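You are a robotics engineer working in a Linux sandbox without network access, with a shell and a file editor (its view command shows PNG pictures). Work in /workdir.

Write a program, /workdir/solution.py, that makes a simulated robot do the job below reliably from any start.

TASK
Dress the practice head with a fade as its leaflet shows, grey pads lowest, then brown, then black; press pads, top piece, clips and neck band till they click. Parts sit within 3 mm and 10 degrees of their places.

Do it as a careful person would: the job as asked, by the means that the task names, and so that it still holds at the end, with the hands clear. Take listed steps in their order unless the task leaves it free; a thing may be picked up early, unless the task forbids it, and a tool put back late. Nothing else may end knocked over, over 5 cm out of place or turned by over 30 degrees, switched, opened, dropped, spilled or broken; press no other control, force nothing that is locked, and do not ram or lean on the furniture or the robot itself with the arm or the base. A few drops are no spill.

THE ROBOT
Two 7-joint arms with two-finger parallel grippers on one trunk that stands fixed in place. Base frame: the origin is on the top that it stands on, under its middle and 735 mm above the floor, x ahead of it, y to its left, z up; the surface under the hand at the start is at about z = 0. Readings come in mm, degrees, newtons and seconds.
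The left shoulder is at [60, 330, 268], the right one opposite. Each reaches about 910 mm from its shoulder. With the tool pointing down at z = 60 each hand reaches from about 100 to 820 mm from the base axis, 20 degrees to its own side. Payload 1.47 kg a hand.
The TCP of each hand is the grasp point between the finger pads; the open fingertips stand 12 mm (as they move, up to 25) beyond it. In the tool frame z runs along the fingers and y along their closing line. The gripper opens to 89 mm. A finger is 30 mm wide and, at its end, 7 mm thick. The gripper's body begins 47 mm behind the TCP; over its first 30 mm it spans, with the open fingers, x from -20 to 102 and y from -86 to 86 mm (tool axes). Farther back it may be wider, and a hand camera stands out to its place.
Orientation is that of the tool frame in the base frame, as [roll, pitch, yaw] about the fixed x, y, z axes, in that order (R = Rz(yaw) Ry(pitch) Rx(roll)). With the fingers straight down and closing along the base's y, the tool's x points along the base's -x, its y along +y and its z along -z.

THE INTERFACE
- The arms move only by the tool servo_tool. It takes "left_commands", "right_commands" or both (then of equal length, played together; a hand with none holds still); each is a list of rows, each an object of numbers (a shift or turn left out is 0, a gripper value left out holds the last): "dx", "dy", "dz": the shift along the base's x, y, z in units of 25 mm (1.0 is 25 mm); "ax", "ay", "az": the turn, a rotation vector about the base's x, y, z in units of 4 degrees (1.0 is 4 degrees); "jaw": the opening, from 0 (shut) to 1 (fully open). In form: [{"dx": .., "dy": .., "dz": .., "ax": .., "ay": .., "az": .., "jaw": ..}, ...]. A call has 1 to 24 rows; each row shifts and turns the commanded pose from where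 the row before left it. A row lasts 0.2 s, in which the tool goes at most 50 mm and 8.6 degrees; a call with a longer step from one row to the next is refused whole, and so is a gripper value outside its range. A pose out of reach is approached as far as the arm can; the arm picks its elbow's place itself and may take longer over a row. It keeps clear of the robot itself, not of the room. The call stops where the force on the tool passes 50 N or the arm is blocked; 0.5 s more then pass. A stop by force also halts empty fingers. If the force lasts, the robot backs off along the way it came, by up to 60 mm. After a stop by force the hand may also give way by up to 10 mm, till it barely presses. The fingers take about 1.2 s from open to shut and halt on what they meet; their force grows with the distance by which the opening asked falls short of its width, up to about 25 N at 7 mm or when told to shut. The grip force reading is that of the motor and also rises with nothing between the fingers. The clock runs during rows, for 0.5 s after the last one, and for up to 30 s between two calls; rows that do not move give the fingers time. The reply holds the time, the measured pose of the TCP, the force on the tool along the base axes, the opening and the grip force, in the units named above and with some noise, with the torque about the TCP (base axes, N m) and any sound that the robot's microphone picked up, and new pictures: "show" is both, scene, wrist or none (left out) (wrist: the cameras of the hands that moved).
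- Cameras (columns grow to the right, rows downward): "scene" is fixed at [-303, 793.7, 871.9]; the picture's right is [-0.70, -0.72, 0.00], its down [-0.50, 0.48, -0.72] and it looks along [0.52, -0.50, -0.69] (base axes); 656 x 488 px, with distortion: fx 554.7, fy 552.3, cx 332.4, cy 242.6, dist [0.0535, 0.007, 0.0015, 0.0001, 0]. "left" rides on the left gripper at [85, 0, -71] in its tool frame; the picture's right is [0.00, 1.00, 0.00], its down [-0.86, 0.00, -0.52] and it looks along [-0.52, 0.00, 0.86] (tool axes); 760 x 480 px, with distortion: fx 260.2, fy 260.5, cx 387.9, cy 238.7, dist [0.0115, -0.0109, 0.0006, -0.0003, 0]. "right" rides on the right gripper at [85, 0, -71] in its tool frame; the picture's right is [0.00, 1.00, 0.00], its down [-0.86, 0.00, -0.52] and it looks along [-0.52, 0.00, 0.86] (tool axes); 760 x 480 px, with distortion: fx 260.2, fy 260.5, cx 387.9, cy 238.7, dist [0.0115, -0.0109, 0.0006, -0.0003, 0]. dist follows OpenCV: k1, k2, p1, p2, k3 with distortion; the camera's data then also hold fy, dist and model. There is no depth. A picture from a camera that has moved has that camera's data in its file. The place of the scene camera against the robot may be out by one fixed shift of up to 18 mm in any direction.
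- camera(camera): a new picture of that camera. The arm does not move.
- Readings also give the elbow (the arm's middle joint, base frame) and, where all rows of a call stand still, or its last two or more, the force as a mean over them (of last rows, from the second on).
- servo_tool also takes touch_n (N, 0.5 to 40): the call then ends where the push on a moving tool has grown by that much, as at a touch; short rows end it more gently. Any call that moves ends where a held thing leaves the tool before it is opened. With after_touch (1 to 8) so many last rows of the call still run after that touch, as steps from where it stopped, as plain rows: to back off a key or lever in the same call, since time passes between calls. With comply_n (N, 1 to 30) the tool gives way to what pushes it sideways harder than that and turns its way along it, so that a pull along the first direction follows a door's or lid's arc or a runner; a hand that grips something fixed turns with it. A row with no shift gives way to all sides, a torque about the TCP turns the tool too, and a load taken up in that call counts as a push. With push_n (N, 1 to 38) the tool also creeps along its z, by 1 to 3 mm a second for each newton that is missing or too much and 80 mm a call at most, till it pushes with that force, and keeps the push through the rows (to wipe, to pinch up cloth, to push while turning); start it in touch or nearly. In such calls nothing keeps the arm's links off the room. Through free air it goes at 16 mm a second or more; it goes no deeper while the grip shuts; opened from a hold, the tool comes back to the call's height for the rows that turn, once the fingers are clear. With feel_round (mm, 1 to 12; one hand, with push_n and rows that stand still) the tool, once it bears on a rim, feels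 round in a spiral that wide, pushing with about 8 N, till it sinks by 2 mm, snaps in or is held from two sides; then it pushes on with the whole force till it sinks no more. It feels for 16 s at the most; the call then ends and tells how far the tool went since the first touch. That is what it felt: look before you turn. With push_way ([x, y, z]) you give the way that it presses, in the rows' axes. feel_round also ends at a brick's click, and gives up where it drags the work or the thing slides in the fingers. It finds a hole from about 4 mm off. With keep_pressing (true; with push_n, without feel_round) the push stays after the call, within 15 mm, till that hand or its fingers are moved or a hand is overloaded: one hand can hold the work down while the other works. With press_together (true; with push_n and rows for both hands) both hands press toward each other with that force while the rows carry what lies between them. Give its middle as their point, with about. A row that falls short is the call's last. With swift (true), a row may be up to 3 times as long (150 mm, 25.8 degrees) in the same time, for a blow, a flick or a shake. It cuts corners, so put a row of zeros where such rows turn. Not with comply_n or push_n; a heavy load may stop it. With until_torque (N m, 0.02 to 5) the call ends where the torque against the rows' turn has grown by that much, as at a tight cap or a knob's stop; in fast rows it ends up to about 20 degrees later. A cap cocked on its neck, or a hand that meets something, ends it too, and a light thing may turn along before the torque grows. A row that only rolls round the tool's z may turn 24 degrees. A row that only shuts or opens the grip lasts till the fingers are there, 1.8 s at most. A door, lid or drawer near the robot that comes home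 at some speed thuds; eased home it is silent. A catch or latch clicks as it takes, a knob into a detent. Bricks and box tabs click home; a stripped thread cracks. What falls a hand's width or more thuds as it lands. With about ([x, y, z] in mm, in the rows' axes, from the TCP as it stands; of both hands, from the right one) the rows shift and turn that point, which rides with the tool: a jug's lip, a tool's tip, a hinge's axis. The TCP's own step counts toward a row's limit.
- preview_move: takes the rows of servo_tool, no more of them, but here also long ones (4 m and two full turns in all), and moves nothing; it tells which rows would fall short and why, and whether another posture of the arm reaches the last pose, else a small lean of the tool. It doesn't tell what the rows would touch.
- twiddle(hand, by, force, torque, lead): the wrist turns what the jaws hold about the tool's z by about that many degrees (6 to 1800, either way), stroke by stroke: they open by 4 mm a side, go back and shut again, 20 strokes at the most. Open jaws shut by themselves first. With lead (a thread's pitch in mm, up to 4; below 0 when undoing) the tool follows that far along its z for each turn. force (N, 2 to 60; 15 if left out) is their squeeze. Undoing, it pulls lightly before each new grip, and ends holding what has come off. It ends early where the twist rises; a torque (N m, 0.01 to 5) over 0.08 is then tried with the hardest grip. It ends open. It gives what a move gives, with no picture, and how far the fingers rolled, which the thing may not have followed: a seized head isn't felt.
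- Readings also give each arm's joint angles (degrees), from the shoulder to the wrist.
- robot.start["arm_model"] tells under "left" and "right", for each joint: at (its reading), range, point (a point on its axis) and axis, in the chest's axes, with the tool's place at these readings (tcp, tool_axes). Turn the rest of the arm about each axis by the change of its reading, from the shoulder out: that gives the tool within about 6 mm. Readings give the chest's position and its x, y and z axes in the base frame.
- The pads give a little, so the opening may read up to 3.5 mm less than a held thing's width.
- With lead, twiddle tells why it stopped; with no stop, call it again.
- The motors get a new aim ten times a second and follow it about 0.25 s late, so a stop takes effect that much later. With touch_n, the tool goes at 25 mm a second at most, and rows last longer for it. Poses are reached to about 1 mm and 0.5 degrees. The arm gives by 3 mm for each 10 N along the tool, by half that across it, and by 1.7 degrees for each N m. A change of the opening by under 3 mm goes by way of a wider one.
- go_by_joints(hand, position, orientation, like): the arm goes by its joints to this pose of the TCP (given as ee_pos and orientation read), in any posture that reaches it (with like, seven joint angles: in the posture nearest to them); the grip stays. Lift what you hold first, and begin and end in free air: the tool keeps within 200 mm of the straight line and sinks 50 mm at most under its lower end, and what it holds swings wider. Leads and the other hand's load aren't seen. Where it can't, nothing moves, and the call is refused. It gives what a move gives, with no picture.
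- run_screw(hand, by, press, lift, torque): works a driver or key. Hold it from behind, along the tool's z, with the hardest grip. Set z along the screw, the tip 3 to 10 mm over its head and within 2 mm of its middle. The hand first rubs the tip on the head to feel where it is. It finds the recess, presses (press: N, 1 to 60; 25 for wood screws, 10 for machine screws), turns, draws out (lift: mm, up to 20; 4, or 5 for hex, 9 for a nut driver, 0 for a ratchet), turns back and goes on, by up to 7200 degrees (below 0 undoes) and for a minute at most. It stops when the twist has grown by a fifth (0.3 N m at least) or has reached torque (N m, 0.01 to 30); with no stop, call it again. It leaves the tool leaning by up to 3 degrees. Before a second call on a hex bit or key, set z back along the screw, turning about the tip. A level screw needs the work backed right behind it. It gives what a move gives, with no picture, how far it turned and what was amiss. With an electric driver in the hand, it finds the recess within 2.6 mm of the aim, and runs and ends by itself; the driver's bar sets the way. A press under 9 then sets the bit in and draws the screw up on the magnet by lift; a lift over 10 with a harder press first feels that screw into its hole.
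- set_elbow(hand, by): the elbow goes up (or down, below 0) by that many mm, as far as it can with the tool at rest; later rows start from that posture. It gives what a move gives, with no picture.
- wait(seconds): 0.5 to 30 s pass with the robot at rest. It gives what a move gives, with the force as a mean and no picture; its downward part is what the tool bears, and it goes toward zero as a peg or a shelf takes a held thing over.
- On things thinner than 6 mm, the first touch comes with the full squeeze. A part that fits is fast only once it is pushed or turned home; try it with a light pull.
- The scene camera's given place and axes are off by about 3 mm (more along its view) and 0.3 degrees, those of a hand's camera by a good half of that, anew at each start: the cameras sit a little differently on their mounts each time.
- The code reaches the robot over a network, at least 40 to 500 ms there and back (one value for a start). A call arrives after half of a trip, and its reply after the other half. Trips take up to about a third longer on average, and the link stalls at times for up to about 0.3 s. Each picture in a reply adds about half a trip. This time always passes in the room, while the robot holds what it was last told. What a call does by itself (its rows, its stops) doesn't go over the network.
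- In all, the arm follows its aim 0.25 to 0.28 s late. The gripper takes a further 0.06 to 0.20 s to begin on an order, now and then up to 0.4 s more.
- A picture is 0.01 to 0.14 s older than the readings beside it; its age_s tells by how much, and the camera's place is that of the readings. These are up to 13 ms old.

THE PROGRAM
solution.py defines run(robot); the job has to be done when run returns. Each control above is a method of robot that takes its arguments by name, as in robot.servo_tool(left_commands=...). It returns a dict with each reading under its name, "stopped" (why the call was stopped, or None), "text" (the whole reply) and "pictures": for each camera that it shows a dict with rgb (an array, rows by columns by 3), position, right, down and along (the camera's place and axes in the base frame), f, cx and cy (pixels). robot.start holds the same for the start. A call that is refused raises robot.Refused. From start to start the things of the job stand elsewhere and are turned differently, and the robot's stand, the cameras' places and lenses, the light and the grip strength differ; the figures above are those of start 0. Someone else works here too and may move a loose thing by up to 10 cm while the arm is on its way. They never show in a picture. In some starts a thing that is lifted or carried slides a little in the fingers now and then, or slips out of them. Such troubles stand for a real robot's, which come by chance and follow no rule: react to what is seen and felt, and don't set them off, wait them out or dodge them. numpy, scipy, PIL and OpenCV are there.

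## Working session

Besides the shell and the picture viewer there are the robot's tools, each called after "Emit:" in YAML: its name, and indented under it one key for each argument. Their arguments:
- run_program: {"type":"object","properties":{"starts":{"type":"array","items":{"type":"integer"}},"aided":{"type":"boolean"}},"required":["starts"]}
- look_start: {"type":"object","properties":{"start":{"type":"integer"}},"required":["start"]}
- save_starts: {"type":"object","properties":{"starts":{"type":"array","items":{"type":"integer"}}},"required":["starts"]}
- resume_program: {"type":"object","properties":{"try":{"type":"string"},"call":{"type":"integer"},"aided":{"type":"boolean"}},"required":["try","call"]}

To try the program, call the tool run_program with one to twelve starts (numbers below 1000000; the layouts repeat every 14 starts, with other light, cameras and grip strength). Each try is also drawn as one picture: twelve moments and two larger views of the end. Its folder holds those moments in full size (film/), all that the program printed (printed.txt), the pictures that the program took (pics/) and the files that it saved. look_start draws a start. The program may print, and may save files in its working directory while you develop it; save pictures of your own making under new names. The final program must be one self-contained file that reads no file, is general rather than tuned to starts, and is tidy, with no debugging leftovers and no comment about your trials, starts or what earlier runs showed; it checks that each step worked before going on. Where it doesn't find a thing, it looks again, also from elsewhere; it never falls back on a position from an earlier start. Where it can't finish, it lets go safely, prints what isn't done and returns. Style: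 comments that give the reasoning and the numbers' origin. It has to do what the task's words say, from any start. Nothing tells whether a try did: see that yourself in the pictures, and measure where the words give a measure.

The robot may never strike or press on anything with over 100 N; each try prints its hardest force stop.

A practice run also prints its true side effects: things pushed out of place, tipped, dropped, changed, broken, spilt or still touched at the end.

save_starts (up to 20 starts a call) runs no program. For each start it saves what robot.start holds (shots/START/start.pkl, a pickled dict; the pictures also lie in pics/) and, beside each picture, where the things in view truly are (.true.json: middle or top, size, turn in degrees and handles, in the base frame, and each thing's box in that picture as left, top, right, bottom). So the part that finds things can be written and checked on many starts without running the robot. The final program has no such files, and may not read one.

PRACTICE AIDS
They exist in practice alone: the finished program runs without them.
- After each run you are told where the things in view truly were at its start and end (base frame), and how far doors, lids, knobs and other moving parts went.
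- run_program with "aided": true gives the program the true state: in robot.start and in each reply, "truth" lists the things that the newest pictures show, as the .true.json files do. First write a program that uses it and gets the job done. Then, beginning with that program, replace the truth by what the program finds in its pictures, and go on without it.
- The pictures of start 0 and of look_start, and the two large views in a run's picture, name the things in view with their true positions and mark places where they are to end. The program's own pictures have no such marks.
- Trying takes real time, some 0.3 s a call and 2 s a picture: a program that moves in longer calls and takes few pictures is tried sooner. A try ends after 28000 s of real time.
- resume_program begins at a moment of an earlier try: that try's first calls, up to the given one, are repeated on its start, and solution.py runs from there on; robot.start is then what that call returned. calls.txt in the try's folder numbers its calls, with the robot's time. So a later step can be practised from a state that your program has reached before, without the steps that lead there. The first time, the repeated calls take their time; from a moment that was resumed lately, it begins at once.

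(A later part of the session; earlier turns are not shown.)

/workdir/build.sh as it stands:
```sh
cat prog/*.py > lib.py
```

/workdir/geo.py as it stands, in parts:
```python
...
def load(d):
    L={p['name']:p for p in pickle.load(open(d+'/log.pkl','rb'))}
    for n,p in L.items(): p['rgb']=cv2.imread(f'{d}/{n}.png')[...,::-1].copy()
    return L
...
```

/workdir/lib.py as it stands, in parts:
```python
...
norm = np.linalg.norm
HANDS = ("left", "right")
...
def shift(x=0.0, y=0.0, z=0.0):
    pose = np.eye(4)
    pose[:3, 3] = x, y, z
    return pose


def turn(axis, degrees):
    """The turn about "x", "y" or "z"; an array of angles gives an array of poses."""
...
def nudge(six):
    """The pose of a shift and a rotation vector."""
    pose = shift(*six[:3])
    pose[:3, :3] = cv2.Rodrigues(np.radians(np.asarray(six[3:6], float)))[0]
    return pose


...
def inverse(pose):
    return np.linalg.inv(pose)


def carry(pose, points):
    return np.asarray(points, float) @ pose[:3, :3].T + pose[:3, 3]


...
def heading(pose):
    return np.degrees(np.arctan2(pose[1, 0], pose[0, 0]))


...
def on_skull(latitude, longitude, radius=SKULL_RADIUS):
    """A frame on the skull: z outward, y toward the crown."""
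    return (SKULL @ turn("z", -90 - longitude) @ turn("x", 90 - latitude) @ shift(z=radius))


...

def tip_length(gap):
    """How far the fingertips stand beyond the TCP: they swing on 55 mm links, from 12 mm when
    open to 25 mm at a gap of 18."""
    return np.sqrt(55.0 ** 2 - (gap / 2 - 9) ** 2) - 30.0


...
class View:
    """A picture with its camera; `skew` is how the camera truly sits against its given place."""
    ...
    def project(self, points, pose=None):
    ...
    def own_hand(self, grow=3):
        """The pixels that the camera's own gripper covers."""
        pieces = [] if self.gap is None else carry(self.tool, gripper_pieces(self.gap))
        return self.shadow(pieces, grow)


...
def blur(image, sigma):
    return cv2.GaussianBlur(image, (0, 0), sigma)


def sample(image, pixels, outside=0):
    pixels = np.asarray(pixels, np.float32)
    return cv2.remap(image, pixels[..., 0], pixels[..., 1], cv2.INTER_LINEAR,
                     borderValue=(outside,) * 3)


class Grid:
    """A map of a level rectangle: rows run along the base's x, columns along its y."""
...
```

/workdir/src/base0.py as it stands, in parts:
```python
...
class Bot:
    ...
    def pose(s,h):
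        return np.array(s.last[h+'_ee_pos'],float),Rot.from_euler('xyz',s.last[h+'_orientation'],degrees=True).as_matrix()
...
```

View /workdir/v/a.jpg

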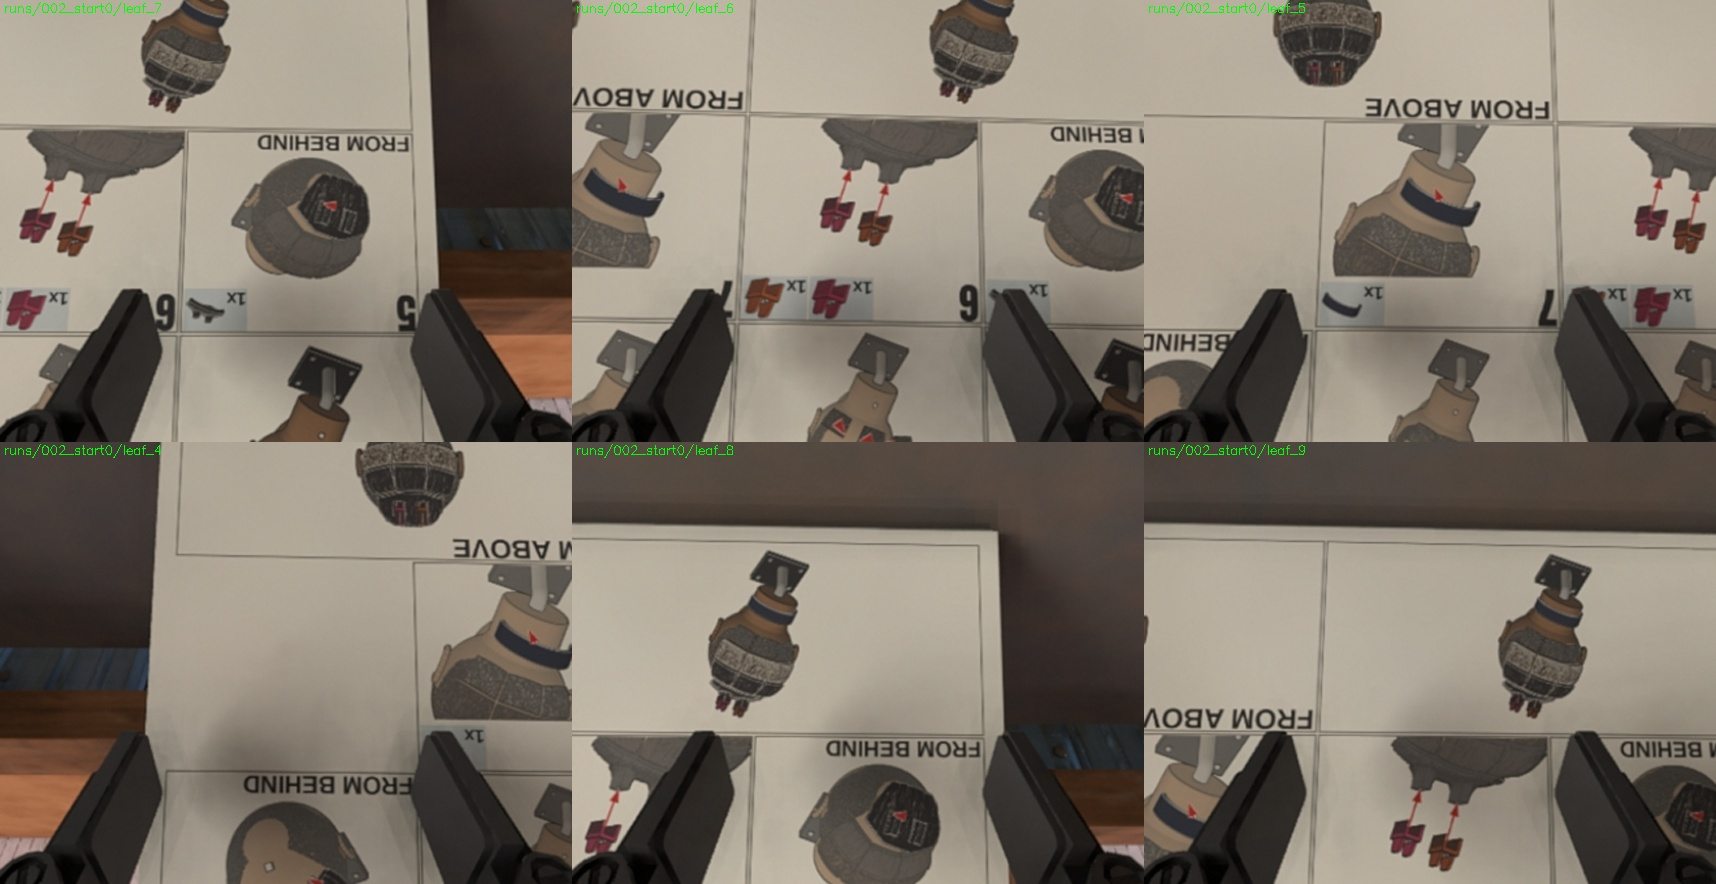

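```bash
cd /workdir && cat > prog/35_fit.py <<'E'


# ---------------------------------------------------------------------------- fitting outlines

def outline(view, pieces, pose, spacing=2.0):
    """Points along the silhouette of a shape that stands at a pose, in the shape's own frame,
    with the outward normals there in the picture."""
    flat = view.project(carry(pose, pieces))
    origin, far = flat.min((0, 1)) - 3, flat.max((0, 1)) + 3
    zoom = min(4.0, 1500 / (far - origin).max())
    mask = np.zeros(np.ceil((far - origin) * zoom).astype(int)[::-1], np.uint8)
    edges = []
    for index, corners in enumerate(flat):
        hull = cv2.convexHull(corners.astype(np.float32), returnPoints=False).ravel()
        cv2.fillConvexPoly(mask, np.round((corners[hull] - origin) * zoom).astype(np.int32), 1)
        edges.append(np.c_[np.full(len(hull), index), hull, np.roll(hull, -1)])
    piece, a, b = np.concatenate(edges).T
    way = flat[piece, b] - flat[piece, a]
    ends = np.cumsum(norm(way, axis=1))
    marks = np.arange(spacing / 2, ends[-1], spacing)
    edge = np.searchsorted(ends, marks)
    piece, a, b, way = piece[edge], a[edge], b[edge], way[edge]
    length = norm(way, axis=1, keepdims=True)
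    share = 1 - (ends[edge] - marks)[:, None] / length
    normals = way[:, ::-1] * [1, -1] / length
    # A piece's edge belongs to the silhouette where no other piece lies just outside it.
    beyond = np.round((flat[piece, a] + share * way - origin) * zoom + 1.8 * normals).astype(int)
    free = mask[beyond[:, 1], beyond[:, 0]] == 0
    points = pieces[piece, a] * (1 - share) + pieces[piece, b] * share
    return points[free], normals[free]


def profiles(image, pixels, normals, reach):
    """The picture along each normal, from inside to outside, in quarter pixels."""
    steps = np.arange(-reach, reach + 0.01, 0.25)
    return steps, sample(image, pixels[:, None] + normals[:, None] * steps[:, None], np.nan)


def steepest_fall(image, pixels, normals, reach, least):
    """Where along each normal the picture falls most; NaN if by under `least` per pixel."""
    steps, values = profiles(image, pixels, normals, reach)
    fall = -4 * gaussian_filter1d(values, 2, axis=1, order=1, mode="nearest")
    at = np.nan_to_num(fall).argmax(1)
    return np.where((fall.max(1) > least) & (abs(steps[at]) < reach - 0.6), steps[at], np.nan)


class Edges:
    """Points of a shape, each with the edge in a picture that it should fall on."""

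    def __init__(self, view, pose, points, normals, find):
        pixels = view.project(carry(pose, points))
        offsets = find(pixels, normals) if len(points) else np.zeros(0)
        found = np.isfinite(offsets)
        self.view, self.sought = view, len(points)
        self.points, self.normals = points[found], normals[found]
        self.pixels = (pixels + normals * offsets[:, None])[found]

    def misses(self, pose, camera=None):
        """How many pixels the points lie outside their edges, with the shape at this pose."""
        pixels = self.view.project(carry(pose, self.points), camera)
        return ((pixels - self.pixels) * self.normals).sum(1)


def adjust(misses, values, spread, softness):
    """Robust Gauss-Newton steps. `spread` is how far each value is expected to be from zero;
    misses of more than `softness` pixels count less and less."""
    spread = np.maximum(spread, 1e-4)
    for _ in range(3):
        now = misses(values)
        slopes = np.array([misses(values + step) - now for step in 0.01 * np.eye(len(values))])
        slopes /= 0.01
        weighed = slopes / (softness ** 2 + now ** 2)
        values = values - np.linalg.solve(weighed @ slopes.T + np.diag(spread ** -2.0),
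                                          weighed @ now + values / spread ** 2)
    return values
E
cat >> prog/40_head.py <<'E'


def spot_leaflet(views, head):
    """The pose at which the leaflet's margin falls on white and its surroundings don't."""
    grid = Grid(head[:2, 3] - [700, 900], head[:2, 3] + [700, 900], 4.0)
    (depth, half, height), shares = LEAFLET_FACE, (-0.04, 0.025, 0.25, 0.5, 0.75, 0.975, 1.04)
    layers, marks = [], []
    for share in shares:
        layer = 0
        for view in views:
            darkest, lightest = view.rgb.min(2), view.rgb.max(2)
            paper = (darkest > 1.5 * np.percentile(darkest, 35)) & (darkest > 0.72 * lightest)
            vote = np.where(view.own_hand(), 0, paper - 0.5).astype(np.float32)
            layer = layer + sample(vote, view.project(grid.at(share * height)))
        sides = [(y, -1) for y in (-half - 12, half + 12)] + [(y, 1) for y in (6 - half, half - 6)]
        rim = [(y, 1 if 0 < share < 1 else -1) for y in np.linspace(6 - half, half - 6, 7)]
        marks += [(len(layers), share * depth, *mark) for mark in (sides if 0.1 < share < 0.9 else rim)]
        layers.append(blur(layer, 1.0))
    # The leaflet of the next job along the table is left to Room's keep-out zone.
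    ours = carry(inverse(head), grid.at(0))[..., 1] > NEXT_JOB
    best = (-np.inf, None)
    for yaw in heading(head) + np.arange(-60, 61, 2):
        votes = 0
        for index, x, y, sign in marks:
            step = np.round(carry(turn("z", yaw), [x, y, 0])[:2] / grid.step).astype(int)
            votes = votes + sign * np.roll(layers[index], -step, (0, 1))
        cell = np.unravel_index((votes * ours).argmax(), grid.shape)
        if votes[cell] > best[0]:
            best = (votes[cell], shift(*grid.xy[cell]) @ turn("z", yaw))
    return best[1]
E
python - <<'E'
s=open('prog/20_shapes.py').read()
s=s.replace('''

def tip_length''','''
# The leaflet stands like a tent. Its frame lies in the middle of its front edge, x to the back.
LEAFLET_FACE = (140.0, 210.0, 265.0)  # the face's upper left corner
LEAFLET_DEPTH = 193.0
# The workplace in the head's frame: the table's edges, and where another job's things begin.
TABLE_X, TABLE_LEFT, NEXT_JOB = (-445.0, 345.0), 608.0, -590.0


def tip_length''',1)
open('prog/20_shapes.py','w').write(s)
E
sh build.sh; cat > t.py <<'E'
from lib import *
import pickle,time
H=pickle.load(open('heads.pkl','rb')); out={}; ims=[]
for k in range(14):
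    s=pickle.load(open(f'shots/{k}/start.pkl','rb'))
    V=[View(s['pictures'][h],gap=88) for h in HANDS]+[View(s['pictures']['scene'])]
    t=time.time(); p=spot_leaflet(V,H[k][0]); out[k]=p
    print(k,carry(p,[96,0,0]).round(),heading(p),round(time.time()-t,1))
    v=V[1]; im=v.rgb[...,::-1].astype(np.uint8).copy()
    cv2.polylines(im,[v.project(carry(p,[[0,-210,0],[0,210,0],[140,210,265],[140,-210,265]])).round().astype(np.int32)],True,(0,0,255),2)
    ims.append(cv2.resize(im,None,fx=.45,fy=.45,interpolation=cv2.INTER_AREA))
ims.append(ims[0]*0)
cv2.imwrite('v/a.jpg',np.vstack([np.hstack(ims[i:i+5]) for i in range(0,15,5)]))
pickle.dump(out,open('leaflets.pkl','wb'))
E
python t.py
```

```text
0 [ 600. -140.    0.] 0.0 1.1
1 [588. 107.   0.] -4.0 1.1
2 [ 616. -232.    0.] 1.0000000000000004 1.2
3 [ 594. -318.    0.] 0.0 1.1
4 [ 542. -362.    0.] 0.0 1.1
5 [ 551. -335.    0.] 10.0 1.0
6 [ 600. -251.    0.] 2.0 1.1
7 [ 602. -444.    0.] 0.0 1.1
8 [ 604. -248.    0.] 0.0 1.1
9 [ 616. -274.    0.] 0.0 1.0
10 [ 602. -284.    0.] 0.0 1.1
11 [ 556. -390.    0.] 0.0 1.1
12 [ 608. -304.    0.] 0.0 1.1
13 [ 600. -204.    0.] 0.0 1.1
```

View /workdir/v/a.jpg

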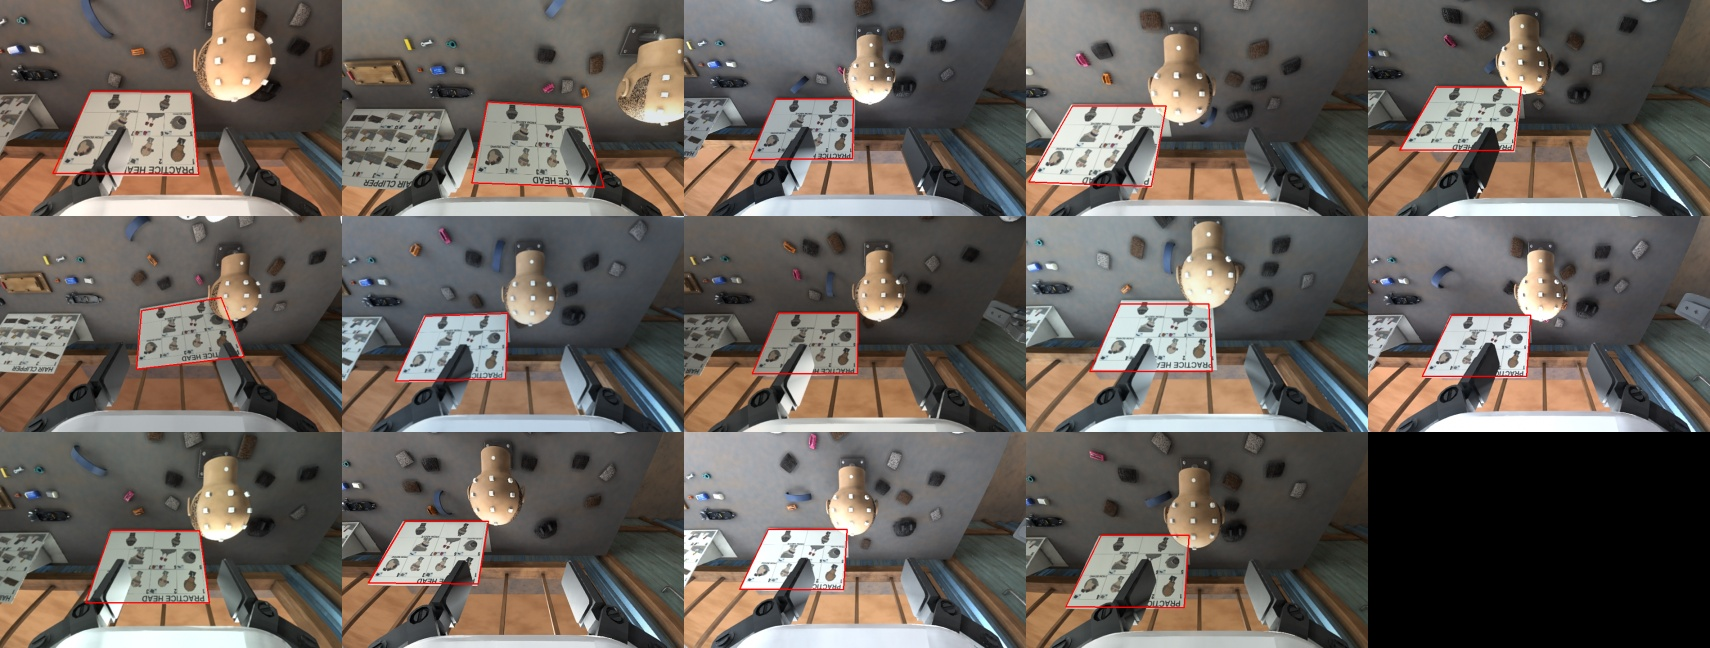

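```bash
cd /workdir && python - <<'E'
s=open('prog/40_head.py').read()
i=s.index('def spot_leaflet')
s=s[:i]+'''def spot_leaflet(views, head):
    """The pose at which the leaflet's white margin stands out most from what lies round it."""
    grid = Grid(head[:2, 3] - [600, 850], head[:2, 3] + [600, 850], 4.0)
    depth, half, height = LEAFLET_FACE
    # Pairs of points just inside and outside the rim, as (share of the way up the face, y).
    pairs = [((up, side * (half - 6)), (up, side * (half + 8)))
             for up in (0.2, 0.4, 0.6, 0.8) for side in (-1, 1)]
    pairs += [((inner, y), (outer, y)) for inner, outer in ((0.02, -0.03), (0.98, 1.03))
              for y in np.linspace(10 - half, half - 10, 5)]
    maps = {}
    for view in views:
        white = np.where(view.own_hand(), np.nan, np.log(view.rgb.min(2) + 10))
        for up in {point[0] for pair in pairs for point in pair}:
            maps.setdefault(up, []).append(sample(white, view.project(grid.at(up * height)), np.nan))

    def seen_at(point, yaw):
        step = carry(turn("z", yaw), [point[0] * depth, point[1], 0])[:2] / grid.step
        return np.roll(maps[point[0]], -np.round(step).astype(int), (1, 2))

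    ours = carry(inverse(head), grid.at(0))[..., 1] > NEXT_JOB  # that job has a leaflet too
    best = (-np.inf, None)
    for yaw in heading(head) + np.arange(-60, 61, 2):
        votes = ours * sum(np.nansum(np.clip(seen_at(a, yaw) - seen_at(b, yaw), -0.3, 0.6), 0)
                           for a, b in pairs)
        cell = np.unravel_index(votes.argmax(), grid.shape)
        if votes[cell] > best[0]:
            best = (votes[cell], shift(*grid.xy[cell]) @ turn("z", yaw))
    return best[1]
'''
open('prog/40_head.py','w').write(s)
E
sh build.sh; python t.py
cat > dev.py <<'E'
from lib import *
import pickle,time,geo
from scipy.optimize import least_squares
np.set_printoptions(precision=2,suppress=True,linewidth=200)
def outline_ix(view,W,spacing=2.):
    """outline with linear weights on flattened corners"""
    # trick: recover (piece,a,b,share) by tagging
    flat=view.project(W); origin,far=flat.min((0,1))-3,flat.max((0,1))+3; zoom=4.
    mask=np.zeros(np.ceil((far-origin)*zoom).astype(int)[::-1],np.uint8); edges=[]
    for index,corners in enumerate(flat):
        hull=cv2.convexHull(corners.astype(np.float32),returnPoints=False).ravel()
        cv2.fillConvexPoly(mask,np.round((corners[hull]-origin)*zoom).astype(np.int32),1)
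        edges.append(np.c_[np.full(len(hull),index),hull,np.roll(hull,-1)])
    piece,a,b=np.concatenate(edges).T; way=flat[piece,b]-flat[piece,a]; ends=np.cumsum(norm(way,axis=1)); marks=np.arange(spacing/2,ends[-1],spacing); edge=np.searchsorted(ends,marks)
    piece,a,b,way=piece[edge],a[edge],b[edge],way[edge]; length=norm(way,axis=1,keepdims=True); share=1-(ends[edge]-marks)[:,None]/length; normals=way[:,::-1]*[1,-1]/length
    beyond=np.round((flat[piece,a]+share*way-origin)*zoom+1.8*normals).astype(int); free=mask[beyond[:,1],beyond[:,0]]==0
    piece,a,b,share=piece[free],a[free],b[free],share[free]
    return (lambda W:W[piece,a]*(1-share)+W[piece,b]*share),normals[free]
def shapefit(V,model,x,find,spread,Ls=(7,5,4,3,3,3)):
    """model(x,i)->world pieces for view i"""
    x=np.array(x,float); x0=x.copy()
    for L in Ls:
        O=[]
        for i,v in enumerate(V):
            W=model(x,i); g,n=outline_ix(v,W); uv=v.project(g(W)); t=find(v,uv,n,L); ok=np.isfinite(t)&(sample(v.own_hand(),uv[None],1)[0]==0); O.append((i,v,g,ok,uv+n*t[:,None],n))
        res=lambda d:np.concatenate([((v.project(g(model(x0+d,i)))-q)*n).sum(1)[ok] for i,v,g,ok,q,n in O])
        x=x0+adjust(res,x-x0,np.array(spread,float),L/6)
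    print(x,'med',np.median(abs(res(x-x0))).round(2)); return x,O
def crop(v,pts,extra=None,sz=420,gamma=.6,margin=20,text=None):
    c=(pts.min(0)+pts.max(0))/2; S=sz/(np.ptp(pts,axis=0).max()+margin)
    M=np.array([[S,0,sz/2-c[0]*S],[0,S,sz/2-c[1]*S]]); im=cv2.warpAffine(v.rgb[...,::-1].copy(),M,(sz,sz),flags=cv2.INTER_CUBIC); im=(255*(im.clip(0,255)/255)**gamma).astype(np.uint8)
    for u in pts: cv2.circle(im,tuple(np.round(M@[*u,1]).astype(int).tolist()),1 if sz>250 else 0,(0,0,255),-1)
    if extra is not None:
        for u in extra: cv2.circle(im,tuple(np.round(M@[*u,1]).astype(int).tolist()),0,(0,255,0),-1)
    if text: cv2.putText(im,text,(3,12),0,.4,(0,255,255),1)
    return im
def sheet(ims,cols=4,out='v/a.jpg'):
    ims=list(ims)
    while len(ims)%cols: ims.append(ims[0]*0)
    cv2.imwrite(out,np.vstack([np.hstack(ims[i:i+cols]) for i in range(0,len(ims),cols)]))
def cells(G): return np.array([G[i:i+2,j:j+2].reshape(8,3) for i in range(G.shape[0]-1) for j in range(G.shape[1]-1)])
E
python headfit0.py | tail -2
```

```text
0 [ 604. -138.    0.] 0.0 1.0
1 [588. 109.   0.] -4.0 1.0
2 [ 616. -230.    0.] 1.0000000000000004 1.0
3 [ 594. -320.    0.] 0.0 1.0
4 [ 546. -363.    0.] -2.0 1.0
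5 [ 555. -337.    0.] 10.0 1.0
6 [ 600. -249.    0.] 2.0 1.0
7 [ 602. -442.    0.] 0.0 1.0
8 [ 584. -234.    0.] 0.0 1.0
9 [ 635. -274.    0.] -6.000000000000001 1.0
10 [ 606. -281.    0.] -2.0 1.0
11 [ 552. -392.    0.] 0.0 1.0
12 [ 608. -301.    0.] -2.0 1.0
13 [ 624. -215.    0.] 2.0 0.9
[374.19 144.74 134.24  -0.29  67.88  88.46 -26.4    0.12  27.08  63.67  37.61   6.93   5.59  -0.35  -0.67   1.55   0.06  -0.     0.22] 0.24942018694104567 1034
[0.09 0.04 0.58 0.14 0.09 0.57 0.11 0.08 0.08 0.12 0.06 0.08 0.04 0.3  0.3  1.61 0.06 0.06 0.14]
```

```bash
cd /workdir && cp t.py t_leaf.py && cat > t.py <<'E'
from dev import *
L=geo.load('runs/002_start0')
SK=nudge([-0.35,-0.67,0.8,0.06,0,0.22])
def views(k,sk): return [View(L[f'{k}_{i}'],sk,88) for i in range(4)]
ims=[]
def show(V,model,x,O):
    for i,v,g,ok,q,n in O: ims.append(crop(v,v.project(g(model(x,i))),q[ok],400))
# top
def dirn(lat,lon): return carry(inverse(on_skull(CROWN,0,0)),on_skull(lat,lon,1)[:3,3])
def top(p):
    lat,lon,ro,fx,fy,ri,mid,ty,tz=p
    back=[dirn(lat,-lon),dirn(lat,-mid),dirn(lat,mid),dirn(lat,lon)]
    s=np.sign(back[0][0]); fz=np.sqrt(1-fx*fx/1e4-fy*fy/1e4)
    front=[np.array([s*a*fx/100,fy/100,fz]) for a in (1,.33,-.33,-1)]
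    u=np.linspace(0,3,10); B=np.array([np.interp(u,range(4),c) for c in np.array(back).T]).T; F=np.array([np.interp(u,range(4),c) for c in np.array(front).T]).T
    w=np.linspace(0,1,8)[:,None,None]; D=B*(1-w)+F*w; D/=norm(D,axis=-1,keepdims=True)
    G=D[:,:,None]*np.array([ri,ro])[:,None]-[0,0,89]
    return np.concatenate([cells(G),[box((s*20.3-4.5,s*20.3+4.5),(ty-16,ty+16),(8,tz)) for s in(-1,1)]])
V=views('top',SK)
def model(x,i): return carry(shift(*x[:3])@turn('z',x[3])@turn('x',x[4]),top(x[5:]))
def find(v,uv,n,L): return steepest_fall(-v.rgb.mean(2),uv,n,L,3)
x,O=shapefit(V,model,[481.8,368,20.6,-105,6,40.7,56.4,103,36,59,89.7,18.8,-5.6,28],find,[3,3,3,2,.5,2,2,3,3,3,.5,2,3,3]); show(V,model,x,O)
S=top(x[5:]).reshape(-1,3); print(np.ptp(S,axis=0),model(x,0).reshape(-1,3).min(0),carry(shift(*x[:3])@turn('z',x[3])@turn('x',x[4]),(S.min(0)+S.max(0))/2),(S.min(0)+S.max(0))/2)
# clip
def clip(p):
    w,l,z0,z1,H,wl0,wl1,ww0,ww1,tw=p
    P=[box((-w,w),(-l,l),(z0,z1))]
    for s in(-1,1):
        P+=[np.r_[box(s*np.array([ww0-2,ww0]),(-wl0,wl0),[z1]),box(s*np.array([ww1-2,ww1]),(-wl1,wl1),[H])]]
        P+=[box(s*np.array([tw-2.5,tw]),(y-2.3,y+2.3),(0,z0)) for y in np.linspace(-l+2.4,l-2.4,5)]
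    return np.array(P)
V=views('orange',np.eye(4))
def model(x,i): return carry(shift(*x[:3])@turn('z',x[3]),clip(x[4:]))
def find(v,uv,n,L): return steepest_fall(v.rgb[...,0]-v.rgb[...,2],uv,n,L,8)
x,O=shapefit(V,model,[351,-125,0,6,8.5,21,12,15,29,15,11,7,7,8.5],find,[2,2,1,2]+[1,1,2,2,.3,2,2,2,2,2],(4,3,2,2,2)); show(V,model,x,O)
def band(p):
    ro,ri,hw,a=p
    t=np.radians(np.linspace(-a,a,17))[:,None,None]; r=np.array([ri,ro]); y=np.array([-hw,hw])[:,None]
    return cells(np.stack(np.broadcast_arrays(r*np.sin(t),y,r*np.cos(t)),-1))
V=views('band',np.eye(4))
def model(x,i): return carry(shift(*x[:3])@turn('z',x[3]),band(x[4:]))
def find(v,uv,n,L): return steepest_fall(v.rgb[...,2]-v.rgb[...,0],uv,n,L,3)
x,O=shapefit(V,model,[256,-229,4,18,53,49,13,95],find,[2,2,2,2,1,2,1,4]); show(V,model,x,O)
sheet(ims)
E
python t.py
```

```text
[ 479.38  368.97   18.89 -105.6     6.8    41.05   58.    100.99   34.75   56.02   89.57   18.31   -4.36   30.74] med 0.77
[129.17  96.62  52.38] [438.78 308.12  -2.08] [490.31 365.92  24.83] [ 0.   11.97  4.55]
[ 350.74 -124.64    1.39    5.97    8.34   20.64   12.24   14.37   28.25   17.05   10.09    6.41    6.32    8.37] med 0.27
[ 256.13 -228.86    4.39   18.3    52.53   47.69   12.53   94.19] med 0.26
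```

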